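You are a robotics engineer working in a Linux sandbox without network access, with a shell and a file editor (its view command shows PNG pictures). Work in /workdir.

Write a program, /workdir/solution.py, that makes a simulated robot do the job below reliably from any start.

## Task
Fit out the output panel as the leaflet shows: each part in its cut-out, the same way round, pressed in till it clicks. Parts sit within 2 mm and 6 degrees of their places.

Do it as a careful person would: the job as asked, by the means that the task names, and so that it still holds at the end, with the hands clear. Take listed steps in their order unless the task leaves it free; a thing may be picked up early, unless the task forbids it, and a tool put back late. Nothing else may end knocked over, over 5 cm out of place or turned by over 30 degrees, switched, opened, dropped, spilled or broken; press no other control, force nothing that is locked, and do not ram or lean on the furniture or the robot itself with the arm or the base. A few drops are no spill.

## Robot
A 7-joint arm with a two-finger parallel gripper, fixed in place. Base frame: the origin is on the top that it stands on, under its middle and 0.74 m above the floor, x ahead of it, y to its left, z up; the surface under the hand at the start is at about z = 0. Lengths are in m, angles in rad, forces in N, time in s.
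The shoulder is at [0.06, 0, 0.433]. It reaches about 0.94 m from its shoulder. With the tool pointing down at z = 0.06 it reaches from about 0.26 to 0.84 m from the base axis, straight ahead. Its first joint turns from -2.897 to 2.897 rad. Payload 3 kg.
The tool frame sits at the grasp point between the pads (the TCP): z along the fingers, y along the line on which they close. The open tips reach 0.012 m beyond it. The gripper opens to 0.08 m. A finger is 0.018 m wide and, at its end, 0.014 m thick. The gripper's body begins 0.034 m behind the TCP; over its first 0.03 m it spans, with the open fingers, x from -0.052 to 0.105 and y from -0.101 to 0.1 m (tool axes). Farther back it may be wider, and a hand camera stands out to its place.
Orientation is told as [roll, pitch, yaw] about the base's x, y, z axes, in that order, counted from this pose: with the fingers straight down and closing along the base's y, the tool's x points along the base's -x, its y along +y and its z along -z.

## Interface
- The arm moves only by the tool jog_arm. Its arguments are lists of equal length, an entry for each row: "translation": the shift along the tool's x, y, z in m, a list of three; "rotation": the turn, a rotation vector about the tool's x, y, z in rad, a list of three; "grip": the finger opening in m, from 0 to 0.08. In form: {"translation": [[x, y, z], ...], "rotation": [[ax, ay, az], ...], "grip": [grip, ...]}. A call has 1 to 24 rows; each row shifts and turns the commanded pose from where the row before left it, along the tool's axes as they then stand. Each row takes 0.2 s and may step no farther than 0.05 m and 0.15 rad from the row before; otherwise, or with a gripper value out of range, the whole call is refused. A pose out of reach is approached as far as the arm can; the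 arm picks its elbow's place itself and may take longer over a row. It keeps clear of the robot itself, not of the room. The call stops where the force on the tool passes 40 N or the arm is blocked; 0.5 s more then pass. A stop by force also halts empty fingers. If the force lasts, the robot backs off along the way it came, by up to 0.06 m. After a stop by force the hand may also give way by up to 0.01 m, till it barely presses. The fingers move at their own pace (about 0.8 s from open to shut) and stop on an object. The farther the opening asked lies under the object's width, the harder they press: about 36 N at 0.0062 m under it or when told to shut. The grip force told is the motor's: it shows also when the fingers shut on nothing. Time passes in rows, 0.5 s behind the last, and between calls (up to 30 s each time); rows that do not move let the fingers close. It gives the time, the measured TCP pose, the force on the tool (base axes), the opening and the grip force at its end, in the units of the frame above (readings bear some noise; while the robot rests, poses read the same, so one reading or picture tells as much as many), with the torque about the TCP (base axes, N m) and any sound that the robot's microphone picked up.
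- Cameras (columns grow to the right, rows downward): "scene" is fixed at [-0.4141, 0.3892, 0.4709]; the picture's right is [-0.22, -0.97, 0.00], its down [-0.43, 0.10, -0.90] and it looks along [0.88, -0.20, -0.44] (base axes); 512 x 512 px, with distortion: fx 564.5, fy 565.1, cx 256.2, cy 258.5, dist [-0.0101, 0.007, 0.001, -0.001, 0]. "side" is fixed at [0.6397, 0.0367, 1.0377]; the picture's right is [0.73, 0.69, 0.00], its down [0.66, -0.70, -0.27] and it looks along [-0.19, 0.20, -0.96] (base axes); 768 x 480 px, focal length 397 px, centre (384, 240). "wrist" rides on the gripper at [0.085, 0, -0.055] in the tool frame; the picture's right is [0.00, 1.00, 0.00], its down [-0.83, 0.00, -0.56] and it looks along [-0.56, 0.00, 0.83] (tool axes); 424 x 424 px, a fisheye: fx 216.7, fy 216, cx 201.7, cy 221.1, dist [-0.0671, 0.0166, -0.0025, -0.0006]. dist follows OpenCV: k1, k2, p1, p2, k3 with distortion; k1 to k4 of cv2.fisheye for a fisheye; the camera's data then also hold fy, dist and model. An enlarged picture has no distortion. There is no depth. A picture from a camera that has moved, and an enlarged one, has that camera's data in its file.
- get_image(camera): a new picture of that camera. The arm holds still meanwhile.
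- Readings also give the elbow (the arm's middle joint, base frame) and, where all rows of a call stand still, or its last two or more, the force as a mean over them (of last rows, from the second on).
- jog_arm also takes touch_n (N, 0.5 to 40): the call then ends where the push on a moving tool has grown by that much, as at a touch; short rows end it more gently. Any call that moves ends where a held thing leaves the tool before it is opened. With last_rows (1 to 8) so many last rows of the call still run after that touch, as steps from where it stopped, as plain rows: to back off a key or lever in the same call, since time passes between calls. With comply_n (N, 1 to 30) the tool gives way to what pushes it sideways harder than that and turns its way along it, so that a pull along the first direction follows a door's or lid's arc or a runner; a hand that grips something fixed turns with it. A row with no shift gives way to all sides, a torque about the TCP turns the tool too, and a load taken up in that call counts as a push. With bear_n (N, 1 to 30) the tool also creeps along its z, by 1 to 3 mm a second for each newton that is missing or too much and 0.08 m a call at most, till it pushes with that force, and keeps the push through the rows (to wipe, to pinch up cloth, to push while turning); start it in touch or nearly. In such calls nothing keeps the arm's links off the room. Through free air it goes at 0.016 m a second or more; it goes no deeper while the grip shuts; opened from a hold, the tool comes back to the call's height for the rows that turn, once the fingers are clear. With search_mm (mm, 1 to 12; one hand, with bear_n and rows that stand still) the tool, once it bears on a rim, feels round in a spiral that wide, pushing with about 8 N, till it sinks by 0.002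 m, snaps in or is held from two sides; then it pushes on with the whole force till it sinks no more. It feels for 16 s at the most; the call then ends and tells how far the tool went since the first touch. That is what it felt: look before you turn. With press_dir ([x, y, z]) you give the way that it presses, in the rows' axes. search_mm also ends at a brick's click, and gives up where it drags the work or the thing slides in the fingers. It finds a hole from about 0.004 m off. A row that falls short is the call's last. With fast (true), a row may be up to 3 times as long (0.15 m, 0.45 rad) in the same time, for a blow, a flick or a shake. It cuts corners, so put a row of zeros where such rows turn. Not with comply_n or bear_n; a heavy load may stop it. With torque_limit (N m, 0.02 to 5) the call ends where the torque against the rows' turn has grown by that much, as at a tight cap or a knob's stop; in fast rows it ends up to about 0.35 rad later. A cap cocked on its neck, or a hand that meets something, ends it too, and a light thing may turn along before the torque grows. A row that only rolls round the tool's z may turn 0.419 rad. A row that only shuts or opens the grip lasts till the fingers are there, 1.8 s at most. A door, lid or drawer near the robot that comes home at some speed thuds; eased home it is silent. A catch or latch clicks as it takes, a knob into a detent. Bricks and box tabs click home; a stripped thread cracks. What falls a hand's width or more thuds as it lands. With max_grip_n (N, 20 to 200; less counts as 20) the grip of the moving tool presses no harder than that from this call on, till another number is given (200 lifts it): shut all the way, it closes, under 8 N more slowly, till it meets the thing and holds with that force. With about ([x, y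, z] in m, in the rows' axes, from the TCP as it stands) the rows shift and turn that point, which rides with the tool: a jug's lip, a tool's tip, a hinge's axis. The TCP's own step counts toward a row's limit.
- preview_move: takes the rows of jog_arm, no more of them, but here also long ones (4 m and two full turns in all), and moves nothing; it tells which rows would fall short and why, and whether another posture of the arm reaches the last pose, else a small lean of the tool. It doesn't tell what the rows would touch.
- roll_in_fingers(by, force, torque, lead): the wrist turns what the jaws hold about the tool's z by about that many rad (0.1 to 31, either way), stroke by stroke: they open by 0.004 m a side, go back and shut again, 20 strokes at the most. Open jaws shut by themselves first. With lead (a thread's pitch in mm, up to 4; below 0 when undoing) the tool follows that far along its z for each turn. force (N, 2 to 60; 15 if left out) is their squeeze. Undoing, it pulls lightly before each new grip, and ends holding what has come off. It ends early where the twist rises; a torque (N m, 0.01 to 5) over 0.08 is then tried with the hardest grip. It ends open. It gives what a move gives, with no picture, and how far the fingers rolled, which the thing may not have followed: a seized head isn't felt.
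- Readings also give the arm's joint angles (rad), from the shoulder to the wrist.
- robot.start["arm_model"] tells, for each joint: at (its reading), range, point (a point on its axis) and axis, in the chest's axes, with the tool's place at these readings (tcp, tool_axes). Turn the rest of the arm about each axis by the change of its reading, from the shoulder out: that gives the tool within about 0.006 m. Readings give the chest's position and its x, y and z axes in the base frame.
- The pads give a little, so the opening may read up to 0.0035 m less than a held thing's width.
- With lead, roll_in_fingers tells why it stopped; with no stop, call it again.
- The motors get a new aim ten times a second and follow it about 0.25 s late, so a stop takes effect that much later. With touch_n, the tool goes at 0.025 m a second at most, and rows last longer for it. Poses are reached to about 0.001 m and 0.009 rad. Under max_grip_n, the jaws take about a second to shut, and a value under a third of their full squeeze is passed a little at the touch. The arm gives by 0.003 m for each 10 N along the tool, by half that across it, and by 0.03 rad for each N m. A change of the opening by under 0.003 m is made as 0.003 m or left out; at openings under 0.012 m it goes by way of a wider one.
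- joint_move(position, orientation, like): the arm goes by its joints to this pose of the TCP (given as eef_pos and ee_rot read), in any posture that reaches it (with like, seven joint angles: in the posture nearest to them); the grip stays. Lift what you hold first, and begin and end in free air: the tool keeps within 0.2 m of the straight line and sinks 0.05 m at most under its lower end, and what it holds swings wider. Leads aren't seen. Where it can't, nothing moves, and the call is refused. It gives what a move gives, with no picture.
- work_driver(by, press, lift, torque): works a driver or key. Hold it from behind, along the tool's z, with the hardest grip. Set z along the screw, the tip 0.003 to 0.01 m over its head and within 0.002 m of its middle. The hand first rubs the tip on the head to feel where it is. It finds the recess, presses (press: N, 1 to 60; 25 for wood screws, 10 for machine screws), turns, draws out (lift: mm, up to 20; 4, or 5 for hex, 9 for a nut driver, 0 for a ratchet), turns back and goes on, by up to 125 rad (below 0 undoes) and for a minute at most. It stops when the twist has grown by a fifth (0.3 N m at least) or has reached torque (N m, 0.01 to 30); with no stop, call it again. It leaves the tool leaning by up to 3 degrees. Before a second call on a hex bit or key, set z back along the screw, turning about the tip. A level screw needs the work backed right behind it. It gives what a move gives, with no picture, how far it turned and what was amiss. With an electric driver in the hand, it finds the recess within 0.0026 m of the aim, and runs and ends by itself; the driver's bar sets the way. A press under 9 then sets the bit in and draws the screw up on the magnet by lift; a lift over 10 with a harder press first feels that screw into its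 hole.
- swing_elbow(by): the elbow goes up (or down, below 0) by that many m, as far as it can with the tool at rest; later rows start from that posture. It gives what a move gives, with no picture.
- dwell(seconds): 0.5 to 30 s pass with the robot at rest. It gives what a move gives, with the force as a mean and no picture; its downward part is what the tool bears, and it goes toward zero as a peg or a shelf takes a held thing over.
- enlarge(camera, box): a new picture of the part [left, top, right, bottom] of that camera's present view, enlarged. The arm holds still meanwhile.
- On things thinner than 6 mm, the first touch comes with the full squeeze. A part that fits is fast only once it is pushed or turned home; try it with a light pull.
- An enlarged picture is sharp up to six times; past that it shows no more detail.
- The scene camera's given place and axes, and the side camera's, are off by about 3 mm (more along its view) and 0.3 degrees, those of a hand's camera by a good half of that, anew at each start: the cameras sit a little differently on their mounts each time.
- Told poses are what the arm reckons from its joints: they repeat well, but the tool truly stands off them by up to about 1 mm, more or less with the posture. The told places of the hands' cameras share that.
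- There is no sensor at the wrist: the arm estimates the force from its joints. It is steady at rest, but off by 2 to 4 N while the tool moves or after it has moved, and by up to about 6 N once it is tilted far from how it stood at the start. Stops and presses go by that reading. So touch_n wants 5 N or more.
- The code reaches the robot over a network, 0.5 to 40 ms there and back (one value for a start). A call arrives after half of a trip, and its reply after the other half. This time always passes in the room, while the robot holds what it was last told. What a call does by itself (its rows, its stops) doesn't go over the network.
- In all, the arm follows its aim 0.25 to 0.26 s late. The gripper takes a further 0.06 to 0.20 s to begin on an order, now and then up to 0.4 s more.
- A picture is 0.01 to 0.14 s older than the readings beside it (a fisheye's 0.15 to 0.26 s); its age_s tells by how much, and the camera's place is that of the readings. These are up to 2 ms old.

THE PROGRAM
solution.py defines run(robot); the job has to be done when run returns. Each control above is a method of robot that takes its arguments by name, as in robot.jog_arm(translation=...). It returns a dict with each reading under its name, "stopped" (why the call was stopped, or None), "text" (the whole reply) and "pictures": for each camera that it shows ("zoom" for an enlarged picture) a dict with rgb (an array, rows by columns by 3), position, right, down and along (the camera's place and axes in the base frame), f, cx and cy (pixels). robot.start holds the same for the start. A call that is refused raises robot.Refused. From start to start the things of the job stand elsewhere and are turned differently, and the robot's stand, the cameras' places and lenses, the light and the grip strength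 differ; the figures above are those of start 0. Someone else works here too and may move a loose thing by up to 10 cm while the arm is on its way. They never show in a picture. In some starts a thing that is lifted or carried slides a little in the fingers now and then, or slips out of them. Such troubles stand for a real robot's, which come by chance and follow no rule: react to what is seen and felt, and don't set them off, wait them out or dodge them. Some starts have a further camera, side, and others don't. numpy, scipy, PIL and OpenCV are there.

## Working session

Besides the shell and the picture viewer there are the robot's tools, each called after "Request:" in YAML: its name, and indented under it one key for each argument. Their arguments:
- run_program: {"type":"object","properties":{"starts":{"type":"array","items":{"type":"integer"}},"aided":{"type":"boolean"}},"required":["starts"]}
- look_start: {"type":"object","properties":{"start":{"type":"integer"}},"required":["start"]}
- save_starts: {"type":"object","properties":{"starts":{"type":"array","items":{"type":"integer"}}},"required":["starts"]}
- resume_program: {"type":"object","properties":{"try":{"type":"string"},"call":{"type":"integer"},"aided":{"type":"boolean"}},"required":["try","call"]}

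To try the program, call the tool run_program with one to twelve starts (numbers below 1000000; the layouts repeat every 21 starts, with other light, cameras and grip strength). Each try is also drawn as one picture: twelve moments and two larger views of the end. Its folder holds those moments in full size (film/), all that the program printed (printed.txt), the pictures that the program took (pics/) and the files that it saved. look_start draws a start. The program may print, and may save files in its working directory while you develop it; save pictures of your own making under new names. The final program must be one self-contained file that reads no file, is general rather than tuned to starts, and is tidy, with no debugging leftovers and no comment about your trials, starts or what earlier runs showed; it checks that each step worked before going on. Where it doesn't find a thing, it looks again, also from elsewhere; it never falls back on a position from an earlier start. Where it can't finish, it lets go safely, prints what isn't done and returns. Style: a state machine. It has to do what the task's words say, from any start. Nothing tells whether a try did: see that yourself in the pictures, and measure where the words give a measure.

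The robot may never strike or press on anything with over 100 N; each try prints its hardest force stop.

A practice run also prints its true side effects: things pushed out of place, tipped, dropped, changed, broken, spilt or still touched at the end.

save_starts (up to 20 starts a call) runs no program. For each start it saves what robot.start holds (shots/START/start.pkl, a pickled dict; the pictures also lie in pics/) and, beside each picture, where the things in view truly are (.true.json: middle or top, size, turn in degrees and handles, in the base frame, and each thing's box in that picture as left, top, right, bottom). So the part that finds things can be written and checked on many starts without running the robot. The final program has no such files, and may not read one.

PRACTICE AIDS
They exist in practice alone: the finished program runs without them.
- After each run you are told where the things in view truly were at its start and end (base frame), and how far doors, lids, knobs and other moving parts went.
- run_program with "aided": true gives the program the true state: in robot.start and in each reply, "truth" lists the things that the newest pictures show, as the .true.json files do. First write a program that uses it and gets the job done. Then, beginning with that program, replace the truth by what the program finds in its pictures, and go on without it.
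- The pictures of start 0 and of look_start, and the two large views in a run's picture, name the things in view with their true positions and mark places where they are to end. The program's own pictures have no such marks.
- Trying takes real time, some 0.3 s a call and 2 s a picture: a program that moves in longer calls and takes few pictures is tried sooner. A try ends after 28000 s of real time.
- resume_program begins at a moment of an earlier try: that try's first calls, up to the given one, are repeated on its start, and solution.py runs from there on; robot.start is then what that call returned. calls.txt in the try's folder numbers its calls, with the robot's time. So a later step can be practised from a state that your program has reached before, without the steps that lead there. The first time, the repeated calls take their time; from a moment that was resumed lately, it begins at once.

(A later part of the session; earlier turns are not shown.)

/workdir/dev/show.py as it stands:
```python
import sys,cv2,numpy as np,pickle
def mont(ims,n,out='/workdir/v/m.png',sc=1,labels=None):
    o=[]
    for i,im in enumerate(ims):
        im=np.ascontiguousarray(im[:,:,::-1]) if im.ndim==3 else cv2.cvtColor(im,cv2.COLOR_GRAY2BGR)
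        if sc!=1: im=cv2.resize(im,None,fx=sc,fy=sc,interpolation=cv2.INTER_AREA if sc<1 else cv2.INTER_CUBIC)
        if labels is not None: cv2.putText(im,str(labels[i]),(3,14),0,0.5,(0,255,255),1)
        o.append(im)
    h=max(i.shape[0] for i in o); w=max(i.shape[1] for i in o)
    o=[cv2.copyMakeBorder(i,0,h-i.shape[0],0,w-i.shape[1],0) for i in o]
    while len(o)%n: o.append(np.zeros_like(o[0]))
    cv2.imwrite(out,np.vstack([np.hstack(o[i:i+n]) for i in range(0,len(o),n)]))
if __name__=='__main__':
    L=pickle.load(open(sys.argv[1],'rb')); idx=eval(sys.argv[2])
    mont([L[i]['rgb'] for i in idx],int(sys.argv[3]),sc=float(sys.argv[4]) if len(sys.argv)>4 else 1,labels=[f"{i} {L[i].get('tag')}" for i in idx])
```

View /workdir/v/m.png

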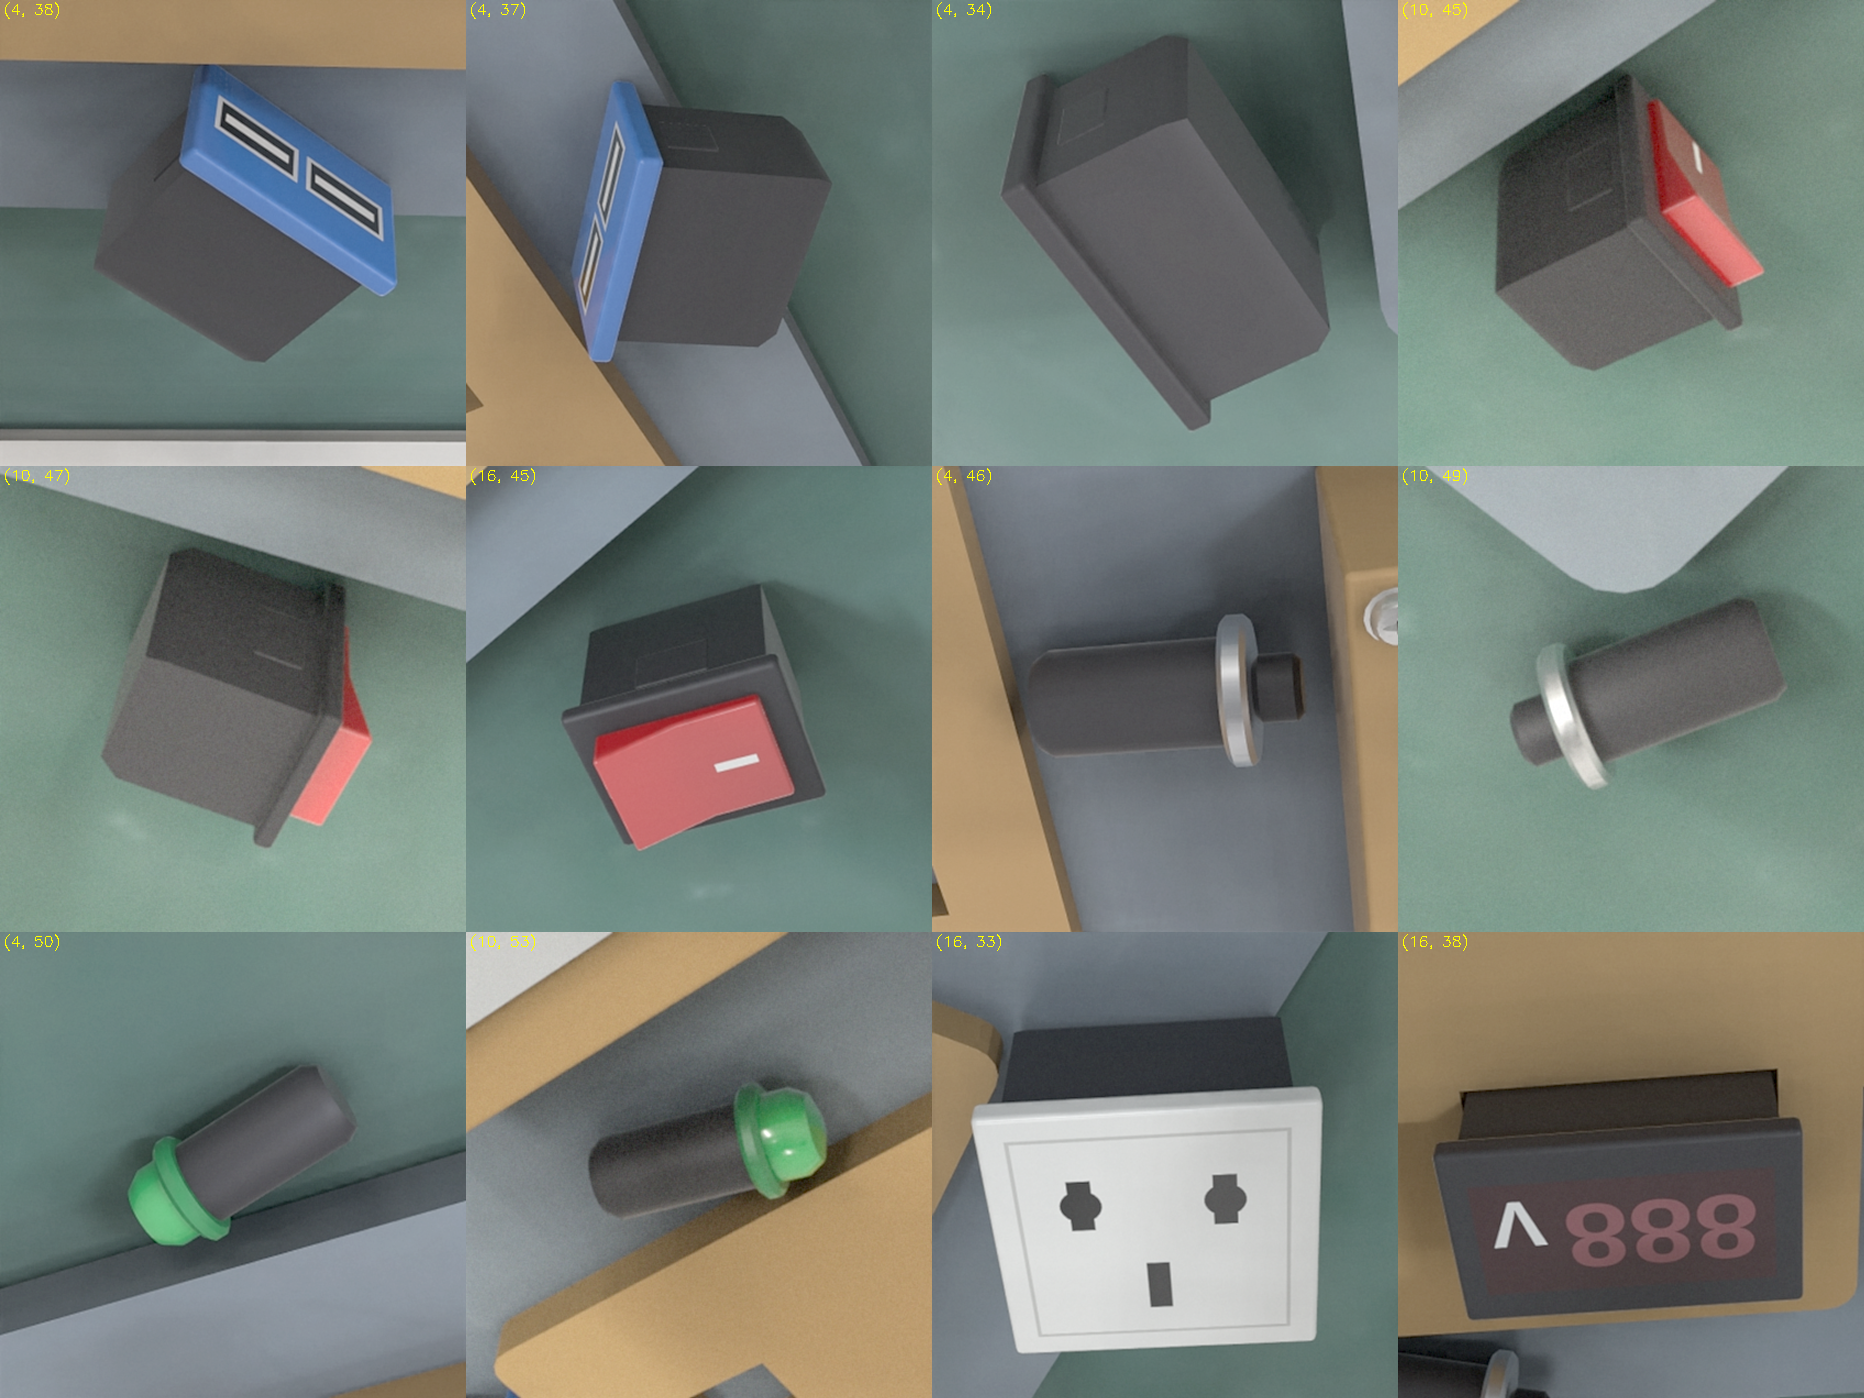

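View /workdir/v/m2.png

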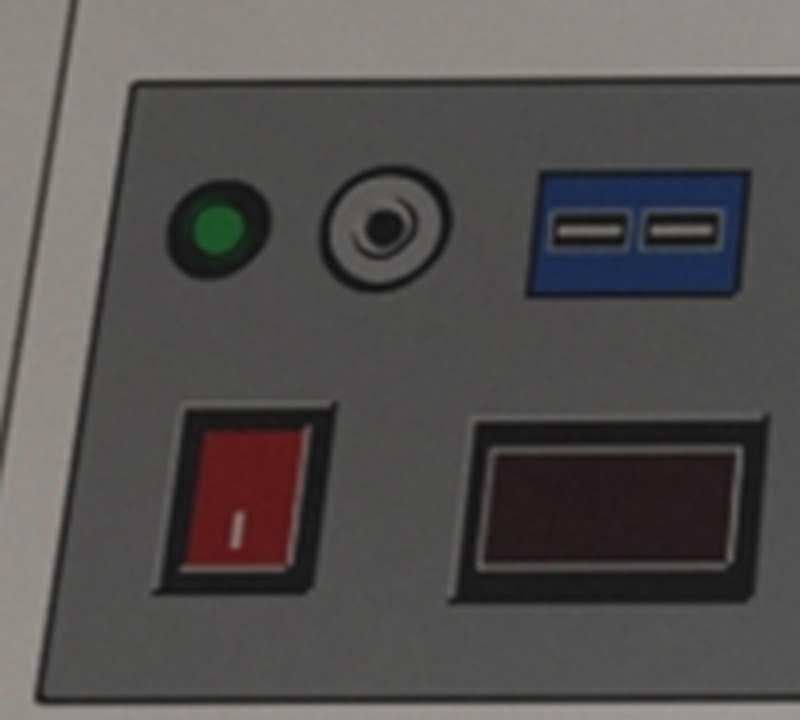

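```bash
cd /workdir; mkdir -p src; cat > src/00_head.py <<'EOF'
"""Fits out the output panel: finds the spilled parts, stands each one up, sets it into its
cut-out in the leaflet's order and presses it home.

Lengths are in m unless a name or a table says mm.  Poses are 4 x 4 matrices.
"""
from dataclasses import dataclass, field

import cv2
import numpy as np
from scipy.spatial.transform import Rotation

MM = 1e-3
DEG = np.pi / 180
X, Y, Z = np.eye(3)
EOF
cat > src/10_geometry.py <<'EOF'
# ---------------------------------------------------------------------------------------------
# Geometry
# ---------------------------------------------------------------------------------------------

def turn(vector):
    """Rotation matrix (or matrices) of a rotation vector."""
    return Rotation.from_rotvec(np.array(vector, float)).as_matrix()


def turn_vector(matrix):
    return Rotation.from_matrix(matrix).as_rotvec()


def make_pose(rotation=np.eye(3), position=(0, 0, 0)):
    rotation, position = np.asarray(rotation, float), np.asarray(position, float)
    pose = np.zeros(np.broadcast_shapes(rotation.shape[:-2], position.shape[:-1]) + (4, 4))
    pose[..., :3, :3], pose[..., :3, 3], pose[..., 3, 3] = rotation, position, 1
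    return pose


def shift(position):
    return make_pose(position=position)


def invert(pose):
    back = np.swapaxes(pose[..., :3, :3], -1, -2)
    return make_pose(back, -(back @ pose[..., :3, 3:])[..., 0])


def carry(pose, points):
    """Points given in the frame of a pose, expressed in the frame that the pose is given in."""
    return np.asarray(points, float) @ pose[:3, :3].T + pose[:3, 3]


def unit(vector):
    vector = np.asarray(vector, float)
    return vector / np.maximum(np.linalg.norm(vector, axis=-1, keepdims=True), 1e-12)


def length(vector):
    return np.linalg.norm(vector, axis=-1)


def angle_between(a, b):
    return np.arccos(np.clip(np.sum(unit(a) * unit(b), -1), -1, 1))


def align(a, b):
    """The smallest rotation that takes direction a to direction b."""
    axis = np.cross(a, b)
    if length(axis) < 1e-9:
        axis = np.cross(a, X if abs(unit(a)[0]) < 0.9 else Y)
    return turn(unit(axis) * angle_between(a, b))


def pose_gap(a, b):
    """Distance and angle between two poses."""
    return length(a[:3, 3] - b[:3, 3]), length(turn_vector(a[:3, :3].T @ b[:3, :3]))


def sphere_points(count):
    index = np.arange(count) + 0.5
    height, azimuth = 1 - 2 * index / count, index * np.pi * (1 + 5 ** 0.5)
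    radius = np.sqrt(1 - height ** 2)
    return np.c_[radius * np.cos(azimuth), radius * np.sin(azimuth), height]


def rectangle(width, depth, z, x=0.0, y=0.0):
    """Corners in m, counter-clockwise, from measures in mm; z may hold one height per corner."""
    corners = np.array([[-1, -1], [1, -1], [1, 1], [-1, 1]]) * [width / 2, depth / 2] + [x, y]
    return np.c_[corners, np.broadcast_to(z, 4)] * MM


def circle(diameter, z, x=0.0, y=0.0, sides=24):
    """Corners in m, counter-clockwise, from measures in mm."""
    a = np.arange(sides) * 2 * np.pi / sides
    return np.c_[x + diameter / 2 * np.cos(a), y + diameter / 2 * np.sin(a), np.full(sides, z)] * MM


@dataclass
class Edges:
    """Straight edges with the normals of the two faces that meet in each.

    An edge shows as an outline where just one face is turned to the camera; a crease also shows
    where both are.
    """
    start: np.ndarray
    end: np.ndarray
    face_a: np.ndarray
    face_b: np.ndarray
    crease: np.ndarray

    @staticmethod
    def join(items):
        return Edges(*(np.concatenate([getattr(e, name) for e in items])
                       for name in ('start', 'end', 'face_a', 'face_b', 'crease')))

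    @staticmethod
    def loop(ring, face_a, face_b, crease):
        return Edges(ring, np.roll(ring, -1, 0), np.broadcast_to(face_a, ring.shape),
                     np.broadcast_to(face_b, ring.shape), np.full(len(ring), crease))

    @staticmethod
    def printed(ring):
        """The border of a flat mark on a face."""
        normal = unit(np.cross(ring[1] - ring[0], ring[2] - ring[1]))
        return Edges.loop(ring, normal, normal, True)

    @staticmethod
    def opening(ring, depth):
        """The upper and lower rim of a cut-out in a level sheet."""
        wall = unit(np.cross(Z, np.roll(ring, -1, 0) - ring))
        return Edges.join([Edges.loop(ring, Z, wall, False),
                           Edges.loop(ring - depth * Z, -Z, wall, False)])


class Block:
    """A convex solid through a stack of rings, all of one material."""

    def __init__(self, material, *rings):
        self.material = material
        rings = np.array(rings)
        self.corners = rings.reshape(-1, 3)
        low, high = rings[:-1], rings[1:]
        sides = unit(np.cross(np.roll(high, -1, 1) - low, high - np.roll(low, -1, 1)))
        bottom, top = (unit(np.cross(r[1] - r[0], r[2] - r[1])) for r in (rings[0], rings[-1]))
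        self.normals = np.vstack([-bottom, sides.reshape(-1, 3), top])
        self.offsets = (self.normals @ self.corners.T).max(1)
        bands = [np.broadcast_to(-bottom, rings[0].shape), *sides, np.broadcast_to(top, rings[0].shape)]
        edges = [Edges.loop(ring, bands[i], bands[i + 1], False) for i, ring in enumerate(rings)]
        edges += [Edges(a, b, side, np.roll(side, 1, 0), np.zeros(len(a), bool))
                  for a, b, side in zip(low, high, sides)]
        self.edges = Edges.join(edges)
        self.edges.crease = angle_between(self.edges.face_a, self.edges.face_b) > 58 * DEG

    def cast(self, origin, directions):
        """Ray parameter at which rays enter the block (inf for a miss), and the face entered."""
        slope = directions @ self.normals.T
        slope[np.abs(slope) < 1e-12] = 1e-12
        t = (self.offsets - origin @ self.normals.T) / slope
        entering = np.where(slope < 0, t, -np.inf)
        face = entering.argmax(1)
        enter, leave = entering.max(1), np.where(slope > 0, t, np.inf).min(1)
        return np.where((enter < leave) & (leave > 0), enter, np.inf), face


def box_block(material, x, y, z):
    """A block from its ranges along the three axes, in mm."""
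    size, middle = (x[1] - x[0], y[1] - y[0]), ((x[0] + x[1]) / 2, (y[0] + y[1]) / 2)
    return Block(material, rectangle(*size, z[0], *middle), rectangle(*size, z[1], *middle))


class Shape:
    """Blocks with flat marks on them: what a thing looks like, in its own frame."""

    def __init__(self, blocks, marks=(), edges=None, spacing=1.5 * MM):
        self.blocks = blocks
        self.marks = marks
        if edges is None:
            edges = [b.edges for b in blocks] + [Edges.printed(ring) for _, ring in marks]
        self.edges = Edges.join(edges)
        self.corners = np.vstack([b.corners for b in blocks])
        spans = self.edges.end - self.edges.start
        counts = np.round(length(spans) / spacing).astype(int)
        self.sample_edge = np.repeat(np.arange(len(counts)), counts)
        self.sample_share = np.concatenate([(np.arange(n) + 0.5) / n for n in counts if n])
        self.samples = (self.edges.start[self.sample_edge]
                        + spans[self.sample_edge] * self.sample_share[:, None])
        self.tangents = unit(spans[self.sample_edge])

    def cast(self, origin, directions):
        """Ray parameter of the first hit, the material there and the normal there."""
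        depth = np.full(len(directions), np.inf)
        material = np.full(len(directions), -1)
        normal = np.zeros((len(directions), 3))
        for block in self.blocks:
            t, face = block.cast(origin, directions)
            nearer = t < depth
            depth[nearer], material[nearer] = t[nearer], block.material
            normal[nearer] = block.normals[face[nearer]]
        hit = np.flatnonzero(np.isfinite(depth))
        points = (origin + directions * np.where(np.isfinite(depth), depth, 0)[:, None])[hit]
        for mark, ring in self.marks:
            up = unit(np.cross(ring[1] - ring[0], ring[2] - ring[1]))
            inward = np.cross(up, np.roll(ring, -1, 0) - ring)
            inside = (points @ inward.T > np.sum(ring * inward, 1)).all(1)
            material[hit[inside & (np.abs((points - ring[0]) @ up) < 0.5 * MM)]] = mark
        return depth, material, normal

    def hides(self, eye, points, slack=0.3 * MM):
        """Which points the shape hides from an eye, all in the shape's frame."""
        rays = points - eye
        limit = 1 - slack / length(rays)
        hidden = np.zeros(len(points), bool)
        for block in self.blocks:
            slope = rays @ block.normals.T
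            slope[np.abs(slope) < 1e-12] = 1e-12
            t = (block.offsets - 0.05 * MM - block.normals @ eye) / slope
            enter = np.where(slope < 0, t, -np.inf).max(1)
            leave = np.where(slope > 0, t, np.inf).min(1)
            hidden |= (enter < leave) & (leave > 0) & (enter < limit)
        return hidden

    def visible_samples(self, eye):
        """Indices of the edge samples that an eye sees, in the shape's frame."""
        sight = unit(eye - self.samples)
        facing_a = np.sum(self.edges.face_a[self.sample_edge] * sight, 1)
        facing_b = np.sum(self.edges.face_b[self.sample_edge] * sight, 1)
        outline = (facing_a > 0) != (facing_b > 0)
        crease = self.edges.crease[self.sample_edge] & (np.minimum(facing_a, facing_b) > 0.15)
        index = np.flatnonzero((outline | crease) & (np.abs(np.sum(self.tangents * sight, 1)) < 0.95))
        return index[~self.hides(eye, self.samples[index])]
EOF
cat > src/30_vision.py <<'EOF'
# ---------------------------------------------------------------------------------------------
# Pictures, and fitting shapes to their edges
# ---------------------------------------------------------------------------------------------

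class View:
    """A picture with the place of its camera; `mount` corrects the told place of the hand's."""

    def __init__(self, picture, mount=np.eye(4), opening=None):
        self.rgb = picture['rgb']
        axes = np.array([picture['right'], picture['down'], picture['along']], float).T
        self.told = make_pose(Rotation.from_matrix(axes).as_matrix(), picture['position'])
        self.pose = self.told @ mount
        self.focal = np.array([picture['f'], picture.get('fy', picture['f'])], float)
        self.middle = np.array([picture['cx'], picture['cy']]) - 0.5
        self.fisheye = picture['dist'] if picture.get('model') == 'fisheye' else None
        self.size = np.array(self.rgb.shape[1::-1])
        self.opening = opening
        self._tones = {}

    @property
    def eye(self):
        return self.pose[:3, 3]

    @property
    def tool(self):
        """Where the tool stood, for a picture of the hand's camera."""
        return self.told @ invert(CAMERA_IN_TOOL)

    def project(self, points):
        local = (points - self.eye) @ self.pose[:3, :3]
        if self.fisheye is None:
            plane = local[..., :2] / np.maximum(local[..., 2:], 1e-4)
        else:
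            angle = np.arctan2(length(local[..., :2]), local[..., 2])
            bent = angle * (1 + sum(k * angle ** (2 * i + 2) for i, k in enumerate(self.fisheye)))
            plane = unit(local[..., :2]) * bent[..., None]
        return plane * self.focal + self.middle

    def rays(self, pixels):
        plane = (pixels - self.middle) / self.focal
        return unit(np.c_[plane, np.ones(len(plane))] @ self.pose[:3, :3].T)

    def contains(self, pixels, border=0.0):
        return ((pixels >= border) & (pixels <= self.size - 1 - border)).all(-1)

    def tones(self, blur):
        """The picture smoothed, on a scale on which dark and light edges weigh alike."""
        if blur not in self._tones:
            smooth = cv2.GaussianBlur(self.rgb.astype(np.float32), (0, 0), blur)
            self._tones[blur] = np.log(smooth + 25)
        return self._tones[blur]


def sample(image, pixels):
    """Values of an image at pixels (any leading axes, two at the least)."""
    flat = pixels.reshape(len(pixels), -1, 2).astype(np.float32)
    values = cv2.remap(image, flat, None, cv2.INTER_LINEAR, borderMode=cv2.BORDER_REPLICATE)
    return values.reshape(pixels.shape[:-1] + image.shape[2:])


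@dataclass
class Matches:
    """Edge samples of a shape in one view, and where the picture has an edge across each."""
    view: View
    index: np.ndarray
    pixels: np.ndarray
    across: np.ndarray
    weight: np.ndarray
    scale: float

    def errors(self, points):
        """How far the points lie off the picture's edges, in m at their distance."""
        return np.sum((self.view.project(points) - self.pixels) * self.across, 1) * self.scale


def match_edges(view, shape, pose, reach, screens=()):
    """Looks for the picture's edges within `reach` of the shape's; `screens` may hide it."""
    index = shape.visible_samples(carry(invert(pose), view.eye))
    points = carry(pose, shape.samples[index])
    keep = view.contains(view.project(points), 3)
    for screen, place in screens:
        back = invert(place)
        keep[keep] = ~screen.hides(carry(back, view.eye), carry(back, points[keep]), 1.5 * MM)
    if keep.sum() < 4:
        return None
    index, points = index[keep], points[keep]
    pixels = view.project(points)
    along = unit(view.project(points + 0.1 * MM * shape.tangents[index] @ pose[:3, :3].T) - pixels)
    across = along[:, ::-1] * [1, -1]
    scale = float(np.mean((points - view.eye) @ view.pose[:3, 2]) / view.focal[0])
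    radius = max(reach / scale, 2.0)
    step = 1.0 if radius < 14 else 2.0
    offsets = np.arange(-np.ceil(radius / step) - 2, np.ceil(radius / step) + 3) * step
    grid = (pixels[:, None, None] + across[:, None, None] * offsets[:, None, None]
            + along[:, None, None] * np.array([-2.5, 0, 2.5])[:, None])
    profile = sample(view.tones(step), grid).mean(2)
    slope = length(profile[:, 2:] - profile[:, :-2])
    before, here, after = slope[:, :-2], slope[:, 1:-1], slope[:, 2:]
    offsets = offsets[2:-2]
    floor = max(0.02, 3 * float(np.percentile(slope, 25)))
    strength = np.clip((here - floor) / (here + 2 * floor), 0, 1) * ((here >= before) & (here > after))
    best = (strength * np.exp(-0.5 * (offsets / (0.7 * radius)) ** 2)).argmax(1)
    rows = np.arange(len(best))
    before, here, after = before[rows, best], here[rows, best], after[rows, best]
    fine = np.clip(0.5 * (before - after) / np.minimum(before - 2 * here + after, -1e-6), -0.5, 0.5)
    found = pixels + across * (offsets[best] + fine * step)[:, None]
    return Matches(view, index, found, across, strength[rows, best], scale)


def nudge(pose, step, pivot):
    """The pose shifted by step[:3] and turned by step[3:] about a point, in the outer frame."""
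    rotation = turn(step[3:])
    return make_pose(rotation, pivot + step[:3] - rotation @ pivot) @ pose


def robust_step(errors, count, weight, spread, stiffness, pull=0.0):
    """One reweighted Gauss-Newton step for a function of `count` small numbers."""
    base = errors(np.zeros(count))
    jacobian = np.array([(errors(e) - base) / 1e-5 for e in np.eye(count) * 1e-5]).T
    step = np.zeros(count)
    for _ in range(4):
        w = weight / (1 + ((base + jacobian @ step) / spread) ** 2) ** 2 / spread ** 2
        normal = jacobian.T @ (jacobian * w[:, None]) + np.diag(stiffness)
        step = -np.linalg.solve(normal, jacobian.T @ (w * base) + stiffness * pull)
    return step


def fit_edges(views, shape, pose, reaches, screens=lambda view: (), free=(1, 1, 1, 1, 1, 1)):
    """Refines a pose on the edges in the views; also tells the share of edges borne out."""
    stiffness = np.where(free, [1 / (2 * MM) ** 2] * 3 + [1 / 0.1 ** 2] * 3, 1e16)
    support = 0.0
    for reach in reaches:
        found = [m for m in (match_edges(v, shape, pose, reach, screens(v)) for v in views) if m]
        if not found:
            return pose, 0.0
        pivot = carry(pose, shape.corners.mean(0))
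        weight = np.concatenate([m.weight for m in found])

        def errors(step):
            moved = nudge(pose, step, pivot)
            return np.concatenate([m.errors(carry(moved, shape.samples[m.index])) for m in found])

        step = robust_step(errors, 6, weight, reach * 0.6, stiffness)
        support = float(np.mean(np.minimum(3 * weight, 1) * np.exp(-0.5 * (errors(step) / (0.5 * MM)) ** 2)))
        pose = nudge(pose, step, pivot)
    return pose, support
EOF
cat > dev/fitfix.py <<'EOF'
import sys,pickle; sys.path.insert(0,'/workdir/dev')
from show import mont
for f in ('00_head','10_geometry','30_vision'): exec(open(f'/workdir/src/{f}.py').read())
from scipy.optimize import least_squares
a,b=0.5633,0.8262
CAMERA_IN_TOOL=make_pose(Rotation.from_matrix(np.array([[0,1,0],[-b,0,-a],[-a,0,b]]).T).as_matrix(),[0.085,0,-0.055])
P=dict(o1x=-90,o2x=-32,oy=-2,ow=40.6,mx=36,my=22,mw=45.6,md=26.6,rx=98,ry=20,rw=22.6,rd=28.6,ux=36,uy=-26,uw=31.6,ud=17.6,bx=80,by=-27,bd=16.6,lx=109,ly=-27,ld=13.6,th=2,
 fw=278,fd=132,fz=45,pz=12,tz=22,lx0=-288,lx1=-208,ly1=85,rx0=190,rx1=322,ry1=90,
 p1x=-248,p1y=45,p1w=42,pmx=227,pmy=55,pmw=47,pmd=28,pux=227,puy=-5,puw=33,pud=19,pbx=227,pby=-60,pbw=18,plx=293,ply=-45,plw=15)
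def build(p):
    g=type('o',(),p)
    holes=[rectangle(g.ow,g.ow,48,g.o1x,g.oy),rectangle(g.ow,g.ow,48,g.o2x,g.oy),rectangle(g.mw,g.md,48,g.mx,g.my),rectangle(g.rw,g.rd,48,g.rx,g.ry),rectangle(g.uw,g.ud,48,g.ux,g.uy),circle(g.bd,48,g.bx,g.by),circle(g.ld,48,g.lx,g.ly)]
    pk=[rectangle(g.p1w,g.p1w,g.tz,g.p1x,g.p1y),rectangle(g.pmw,g.pmd,g.tz,g.pmx,g.pmy),rectangle(g.puw,g.pud,g.tz,g.pux,g.puy),rectangle(g.pbw,g.pbw,g.tz,g.pbx,g.pby),rectangle(g.plw,g.plw,g.tz,g.plx,g.ply)]
    bl=[box_block(0,(-340,340),(-120,120),(0,g.pz)),box_block(1,(-g.fw/2,g.fw/2),(-g.fd/2,g.fd/2),(g.pz,g.fz)),box_block(1,(g.lx0,g.lx1),(-g.ly1,g.ly1),(g.pz,g.tz)),box_block(1,(g.rx0,g.rx1),(-g.ry1,g.ry1),(g.pz,g.tz))]
    pan=Edges.loop(rectangle(256,108,48),Z,unit(np.cross(np.roll(rectangle(256,108,48),-1,0)-rectangle(256,108,48),Z)),False)
    return Shape(bl,edges=[x.edges for x in bl]+[pan]+[Edges.opening(h,g.th*MM) for h in holes]+[Edges.loop(h,Z,unit(np.cross(Z,np.roll(h,-1,0)-h)),True) for h in pk],spacing=1.9*MM)
def pts(sh,sh0): 
    e=sh.edges; return e.start[sh0.sample_edge]+(e.end-e.start)[sh0.sample_edge]*sh0.sample_share[:,None]
def draw(v,sh,pose,screens=()):
    im=v.rgb.copy(); idx=sh.visible_samples(carry(invert(pose),v.eye)); 
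    for u in v.project(carry(pose,sh.samples[idx])):
        if v.contains(u): im[int(round(u[1])),int(round(u[0]))]=(255,255,0)
    return im
if __name__=='__main__':
  sets=[]
  for fs,c,yaw in ((['004_start4','005_start4'],(0.491,-0.081),-45),(['005_start16'],(0.421,-0.081),-45),(['005_start10'],(0.455,0.29),0)):
    L=[p for f in fs for p in pickle.load(open(f'runs/{f}/log.pkl','rb')) if p['tag'][0] in('panel','trayL','trayR') and p['f']>330]
    keys={}
    V=[View(p) for p in L]
    for v in V: v.key=keys.setdefault(tuple(np.round(v.eye*50)),len(keys))
    sets.append(dict(V=V,pose=make_pose(turn(Z*yaw*DEG),[*c,0]),mount=np.eye(4),per=[np.eye(4) for k in keys]))
  names=list(P)
  for it,reach in enumerate((4,3,2,1,1,0.6,0.6,0.5)):
    sh0=build(P); M=[]
    for s in sets:
        for v in s['V']: v.pose=v.told@s['mount']@s['per'][v.key]
        s['M']=[m for m in (match_edges(v,sh0,s['pose'],reach*MM) for v in s['V']) if m]
    nper=[len(s['per']) for s in sets]
    n=len(names)+sum(12+6*k for k in nper)
    def unpack(x):
        p={k:P[k]+x[i]*1e3 for i,k in enumerate(names)}; o=len(names); out=[]
        for s in sets:
            pose=nudge(s['pose'],x[o:o+6],s['pose'][:3,3]); mount=s['mount']@make_pose(turn(x[o+9:o+12]),x[o+6:o+9]); o+=12
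            per=[]
            for q in s['per']: per.append(q@make_pose(turn(x[o+3:o+6]),x[o:o+3])); o+=6
            out.append((pose,mount,per))
        return p,out
    def errors(x):
        p,out=unpack(x); S=pts(build(p),sh0) if np.any(x[:len(names)]) else sh0.samples; e=[]
        for s,(pose,mount,per) in zip(sets,out):
            for m in s['M']:
                m.view.pose=m.view.told@mount@per[m.view.key]; e.append(m.errors(carry(pose,S[m.index])))
        return np.concatenate(e)
    w=np.concatenate([m.weight*min(1,(0.25*MM/m.scale)**2) for s in sets for m in s['M']])*0.1
    st=[1/(1*MM)**2 if it>1 else 1e12]*len(names); pull=[0]*len(names)
    vec=lambda q:list(q[:3,3])+list(turn_vector(q[:3,:3]))
    for s in sets:
        st+=[1e4]*3+[1e4]*3+[1/(2*MM)**2]*3+[1/0.004**2]*3; pull+=[0]*6+vec(s['mount'])
        for q in s['per']: st+=[1/(0.3*MM)**2]*3+[1/0.001**2]*3; pull+=vec(q)
    x=robust_step(errors,n,w,reach*0.5*MM,np.array(st),np.array(pull))
    e=errors(x); P,out=unpack(x)
    for s,o in zip(sets,out): s['pose'],s['mount'],s['per']=o
    print(reach,np.median(np.abs(e[w>0.02]))*1e3)
  print({k:round(float(v),2) for k,v in P.items()})
  np.set_printoptions(suppress=True,precision=2,linewidth=150)
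  for s in sets:
    print('pose',np.array(vec(s['pose']))*1e3,'mount',np.array(vec(s['mount']))*1e3); print(np.std([np.array(vec(q))*1e3 for q in s['per']],0))
  pickle.dump([(s['pose'],s['mount']) for s in sets],open('dev/cal.pkl','wb'))
  s=sets[0]; V=[v for v in s['V']]
  mont([draw(v,build(P),s['pose']) for v in V[::max(1,len(V)//12)][:12]],4)
EOF
time python3 dev/fitfix.py
```

```text
4 0.1882119522226059
3 0.1467331164481687
2 0.05930655870011347
1 0.044311581965042965
1 0.04251897714929618
0.6 0.03905786081790168
0.6 0.03850940339777096
0.5 0.03726477825197321
{'o1x': -89.91, 'o2x': -32.02, 'oy': -2.03, 'ow': 40.38, 'mx': 35.91, 'my': 21.93, 'mw': 45.38, 'md': 26.4, 'rx': 97.77, 'ry': 19.95, 'rw': 22.36, 'rd': 28.29, 'ux': 35.92, 'uy': -25.95, 'uw': 31.45, 'ud': 17.41, 'bx': 79.82, 'by': -26.94, 'bd': 16.58, 'lx': 108.76, 'ly': -26.95, 'ld': 13.46, 'th': 2.01, 'fw': 280.17, 'fd': 132.27, 'fz': 44.68, 'pz': 13.95, 'tz': 21.75, 'lx0': -288.0, 'lx1': -209.74, 'ly1': 85.0, 'rx0': 188.91, 'rx1': 322.04, 'ry1': 90.16, 'p1x': -248.0, 'p1y': 45.0, 'p1w': 42.0, 'pmx': 225.52, 'pmy': 55.04, 'pmw': 47.42, 'pmd': 27.89, 'pux': 225.14, 'puy': -4.96, 'puw': 32.64, 'pud': 18.55, 'pbx': 225.14, 'pby': -59.92, 'pbw': 17.51, 'plx': 292.93, 'ply': -45.09, 'plw': 14.97}
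pose [ 491.79  -81.66   -0.01    0.49   -1.61 -784.97] mount [-0.1   0.24  0.84  1.96 -0.6   0.34]
[0.05 0.07 0.07 0.15 0.1  0.08]
pose [ 421.    -81.66   -2.1     0.6    -1.24 -785.02] mount [ 1.19 -3.41 -2.27  1.41  0.89 -2.64]
[0.07 0.13 0.06 0.26 0.1  0.04]
pose [454.78 289.98   1.06  -0.46   0.7    0.43] mount [-0.62  0.88  0.55 -0.04 -2.38  0.13]
[0.08 0.1  0.04 0.16 0.13 0.09]
real	0m10.817s
user	0m11.824s
sys	0m0.936s
```

```bash
cd /workdir; cat > dev/fitparts.py <<'EOF'
import sys,pickle; sys.path.insert(0,'/workdir/dev')
from fitfix import *
import fitfix
BLACK,WHITE,RED,BLUE,GREEN,METAL,SLOT=range(7)
PP={'mains outlet':dict(bw=40,bh=25,ci=1.5,ch=3,fw=46,h=28,e=0.5,sy=9,sw=3.2,sl=9,px=11,py=-7,pd=6.4,pw=3.4,pl=8.4,lw=39),
'volt meter':dict(bw=45,bd=26,bh=23,ci=1.5,ch=3,fw=50,fd=31,h=26,e=0.5,dw=42,dd=20),
'charging module':dict(bw=31,bd=17,bh=27,ci=1.5,ch=3,fw=36,fd=22,h=30,e=0.5,px=7.5,pw=14,pd=6.5),
'rocker switch':dict(bw=22,bd=28,bh=24,ci=1.5,ch=3,fw=26,fd=32,fh=26.5,e=0.5,rw=19,rd=24,h0=33,h1=29,h2=28.5,iy=7,iw=1.6,il=6),
'reset breaker':dict(bw=16,bh=28,ci=1.5,ch=3,fw=22,fh=32,e=0.7,kw=9,h=39,ke=0.7),
'pilot lamp':dict(bw=13,bh=24,ci=1.5,ch=3,fw=17,fh=26.5,e=0.5,kw=13.5,k1=30,kw2=11,k2=32.5,kw3=6,h=34)}
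def model(name,p):
    g=type('o',(),p); 
    if name in('reset breaker','pilot lamp'):
        bl=[Block(BLACK,circle(g.bw-2*g.ci,0),circle(g.bw,g.ch),circle(g.bw,g.bh))]
        col=METAL if name=='reset breaker' else GREEN
        bl.append(Block(col,circle(g.fw-2*g.e,g.bh),circle(g.fw,g.bh+g.e),circle(g.fw,g.fh-g.e),circle(g.fw-2*g.e,g.fh)))
        if name=='reset breaker': bl.append(Block(BLACK,circle(g.kw,g.fh),circle(g.kw,g.h-g.ke),circle(g.kw-2*g.ke,g.h)))
        else: bl.append(Block(GREEN,circle(g.kw,g.fh),circle(g.kw-0.05,g.k1),circle(g.kw2,g.k2),circle(g.kw3,g.h)))
        return Shape(bl,spacing=1.2*MM)
    bd=p.get('bd',g.bw); fd=p.get('fd',g.fw); fh=p.get('fh',p.get('h'))
    col={'mains outlet':WHITE,'charging module':BLUE}.get(name,BLACK)
    bl=[Block(BLACK,rectangle(g.bw-2*g.ci,bd-2*g.ci,0),rectangle(g.bw,bd,g.ch),rectangle(g.bw,bd,g.bh)),
        Block(col,rectangle(g.fw-2*g.e,fd-2*g.e,g.bh),rectangle(g.fw,fd,g.bh+g.e),rectangle(g.fw,fd,fh-g.e),rectangle(g.fw-2*g.e,fd-2*g.e,fh))]
    marks=[]
    if name=='mains outlet': marks=[(SLOT,rectangle(g.sw,g.sl,fh,0,g.sy))]+[(SLOT,circle(g.pd,fh,s*g.px,g.py,12)) for s in(-1,1)]
    if name=='volt meter': marks=[(RED,rectangle(g.dw,g.dd,fh))]
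    if name=='charging module': marks=[(SLOT,rectangle(g.pw,g.pd,fh,s*g.px,0)) for s in(-1,1)]
    if name=='rocker switch':
        bl+=[Block(RED,rectangle(g.rw,g.rd/2,fh,0,-g.rd/4),rectangle(g.rw,g.rd/2,[g.h0,g.h0,g.h1,g.h1],0,-g.rd/4)),Block(RED,rectangle(g.rw,g.rd/2,fh,0,g.rd/4),rectangle(g.rw,g.rd/2,[g.h1,g.h1,g.h2,g.h2],0,g.rd/4))]
        marks=[(WHITE,rectangle(g.iw,g.il,(g.h1+g.h2)/2,0,g.iy))]
    return Shape(bl,marks,spacing=1.2*MM)
FIX=build({**fitfix.P,'pz':14,'fw':280})
if __name__=='__main__':
  cal=dict(zip((4,16,10),pickle.load(open('dev/cal.pkl','rb'))))
  obs=[]
  for s in (4,16,10):
    L=pickle.load(open(f'runs/005_start{s}/log.pkl','rb')); pal,mount=cal[s]
    for name in PP:
        ps=[p for p in L if p['tag'][0]==name]
        if not ps: continue
        V=[View(p,mount) for p in ps]
        ts=[t for t in ps[0]['truth'] if t['name']==name]
        t=min(ts,key=lambda t:length(V[0].project(np.array(t['centre']))-212))
        sh=model(name,PP[name]); mid=np.array([0,0,sh.corners[:,2].max()/2]); c=np.array(t['centre'])+[0,0,pal[2,3]]
        maps=[]
        for v in V:
            im=cv2.GaussianBlur(v.rgb.astype(np.float32),(0,0),2); r,g,b=im.transpose(2,0,1); mx=im.max(2); mn=im.min(2)
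            f=lambda m:m.astype(np.float32)*2-1
            maps.append({BLACK:f((mx<(85 if s==10 else 62))&(mx<1.22*mn)),SLOT:f(mx<80),WHITE:f(mn>130),RED:f(r>1.35*b)*f((r<1.35*b)|(r>1.6*g)),BLUE:f(b>1.6*r),GREEN:f(g>1.5*b),METAL:f(mx<1.2*mn)})
        best=[]
        rng=np.random.default_rng(0)
        for a in np.arange(0,360,12) if t['tilt'] not in(0,180) else [0]:
          for bq in np.arange(0,360,(90 if t['tilt'] not in (0,180) else 6)) if name not in('reset breaker','pilot lamp') else [0]:
            R=turn(Z*a*DEG)@turn(X*t['tilt']*DEG)@turn(Z*bq*DEG); pose=make_pose(R,c-R@mid); sc=0
            for v,mp in zip(V,maps):
                px=np.mgrid[4:424:9,4:424:9].reshape(2,-1).T; back=invert(pose)
                d,m,_=sh.cast(carry(back,v.eye),v.rays(px)@back[:3,:3].T)
                for k in mp: sc+=mp[k][px[m==k,1],px[m==k,0]].sum()*(3 if k!=BLACK else 1)
            best.append((sc,pose))
        best.sort(key=lambda x:-x[0])
        res=[fit_edges(V,sh,p,np.array([3,2,2,1.5,1,1,0.7])*MM,lambda v:[(FIX,pal)]) for _,p in best[:4]]
        pose,sup=max(res,key=lambda r:r[1]); print(s,name,round(sup,2),np.round((carry(pose,mid)-c)*1e3,1),round(angle_between(pose[:3,2],Z)/DEG,1),t['tilt'])
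        obs.append(dict(s=s,name=name,V=V,pose=pose,pal=pal))
  for name in PP:
    O=[o for o in obs if o['name']==name]; P=dict(PP[name]); names=list(P); P0=dict(P)
    for reach in (1.2,1,0.8,0.6,0.5,0.4,0.4):
        sh0=model(name,P)
        for o in O: o['M']=[m for m in (match_edges(v,sh0,o['pose'],reach*MM,[(FIX,o['pal'])]) for v in o['V']) if m]
        def unpack(x): return {k:P[k]+x[i]*1e3 for i,k in enumerate(names)},[nudge(o['pose'],x[len(names)+6*j:][:6],o['pose'][:3,3]) for j,o in enumerate(O)]
        def errors(x):
            p,poses=unpack(x); S=pts(model(name,p),sh0)
            return np.concatenate([m.errors(carry(q,S[m.index])) for o,q in zip(O,poses) for m in o['M']])
        w=np.concatenate([m.weight for o in O for m in o['M']])*0.3
        x=robust_step(errors,len(names)+6*len(O),w,reach*0.5*MM,np.array([1/(0.7*MM)**2]*len(names)+([1e5]*3+[1e2]*3)*len(O)),np.array([(P[k]-P0[k])*MM for k in names]+[0]*6*len(O)))
        e=errors(x); P,poses=unpack(x)
        for o,q in zip(O,poses): o['pose']=q
    print(name,round(np.median(np.abs(e[w>0.05]))*1e3,3),{k:round(float(v),2) for k,v in P.items()}); PP[name]=P
  gm=lambda im:(255*(im/255.)**0.6).astype(np.uint8)
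  sel=[(o,v) for o in obs for v in o['V'][1:2]]
  mont([gm(draw(v,model(o['name'],PP[o['name']]),o['pose'])) for o,v in sel],5,sc=0.9)
  pickle.dump([(o['s'],o['name'],o['pose']) for o in obs],open('dev/poses.pkl','wb'))
EOF
time python3 dev/fitparts.py
```

```text
4 volt meter 0.85 [-0.  -0.3  0.1] 82.5 83
4 charging module 0.85 [ 0.9 -0.1 -0.3] 82.5 84
4 rocker switch 0.74 [ 0.6 -0.7 -0.4] 1.8 0
4 reset breaker 0.79 [ 0.3 -0.4 -0.9] 83.7 84
4 pilot lamp 0.76 [-0.2 -0.2 -0.5] 83.8 85
16 mains outlet 0.8 [ 0.7 -0.4 -0.4] 0.9 0
16 volt meter 0.73 [ 0.1 -0.1 -0.2] 0.0 0
16 charging module 0.82 [-0.3 -0.6  0.3] 179.3 180
16 rocker switch 0.74 [ 0.2 -0.8 -0.1] 1.1 0
16 reset breaker 0.85 [ 0.5 -0.8 -0. ] 84.3 84
16 pilot lamp 0.71 [ 0.1 -0.4 -0. ] 85.6 85
10 mains outlet 0.82 [ 0.1 -0.1  0.1] 0.8 0
10 volt meter 0.65 [-0.5 -0.4 -0.6] 31.5 32
10 charging module 0.69 [-0.3 -0.2 -0.4] 85.3 84
10 rocker switch 0.75 [-0.1 -0.2  0.1] 84.8 85
10 reset breaker 0.8 [-0.4  0.5 -0.3] 84.3 84
10 pilot lamp 0.69 [-0.5  0.4 -0.4] 85.1 85
mains outlet 0.071 {'bw': 40.0, 'bh': 24.81, 'ci': 1.6, 'ch': 2.43, 'fw': 45.88, 'h': 28.7, 'e': 0.34, 'sy': 9.03, 'sw': 3.04, 'sl': 8.94, 'px': 10.0, 'py': -6.93, 'pd': 5.76, 'pw': 3.4, 'pl': 8.4, 'lw': 39.0}
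volt meter 0.084 {'bw': 44.94, 'bd': 25.99, 'bh': 22.5, 'ci': 1.59, 'ch': 3.08, 'fw': 49.51, 'fd': 30.51, 'h': 25.56, 'e': -0.02, 'dw': 42.07, 'dd': 20.0}
charging module 0.067 {'bw': 30.89, 'bd': 16.92, 'bh': 25.98, 'ci': 1.46, 'ch': 2.92, 'fw': 36.06, 'fd': 22.09, 'h': 29.28, 'e': 0.49, 'px': 7.53, 'pw': 13.67, 'pd': 6.38}
rocker switch 0.073 {'bw': 22.09, 'bd': 27.95, 'bh': 23.94, 'ci': 1.52, 'ch': 2.89, 'fw': 25.53, 'fd': 31.52, 'fh': 27.13, 'e': 0.84, 'rw': 18.08, 'rd': 23.87, 'h0': 32.67, 'h1': 28.92, 'h2': 28.81, 'iy': 6.6, 'iw': 1.55, 'il': 6.04}
reset breaker 0.126 {'bw': 15.74, 'bh': 28.03, 'ci': 1.26, 'ch': 2.71, 'fw': 21.94, 'fh': 32.13, 'e': 0.65, 'kw': 9.5, 'h': 38.98, 'ke': 0.76}
pilot lamp 0.103 {'bw': 12.81, 'bh': 24.04, 'ci': 1.17, 'ch': 2.78, 'fw': 16.97, 'fh': 26.84, 'e': 0.54, 'kw': 13.31, 'k1': 30.27, 'kw2': 10.96, 'k2': 33.16, 'kw3': 6.05, 'h': 34.17}
real	0m14.612s
user	0m17.151s
sys	0m0.555s
```

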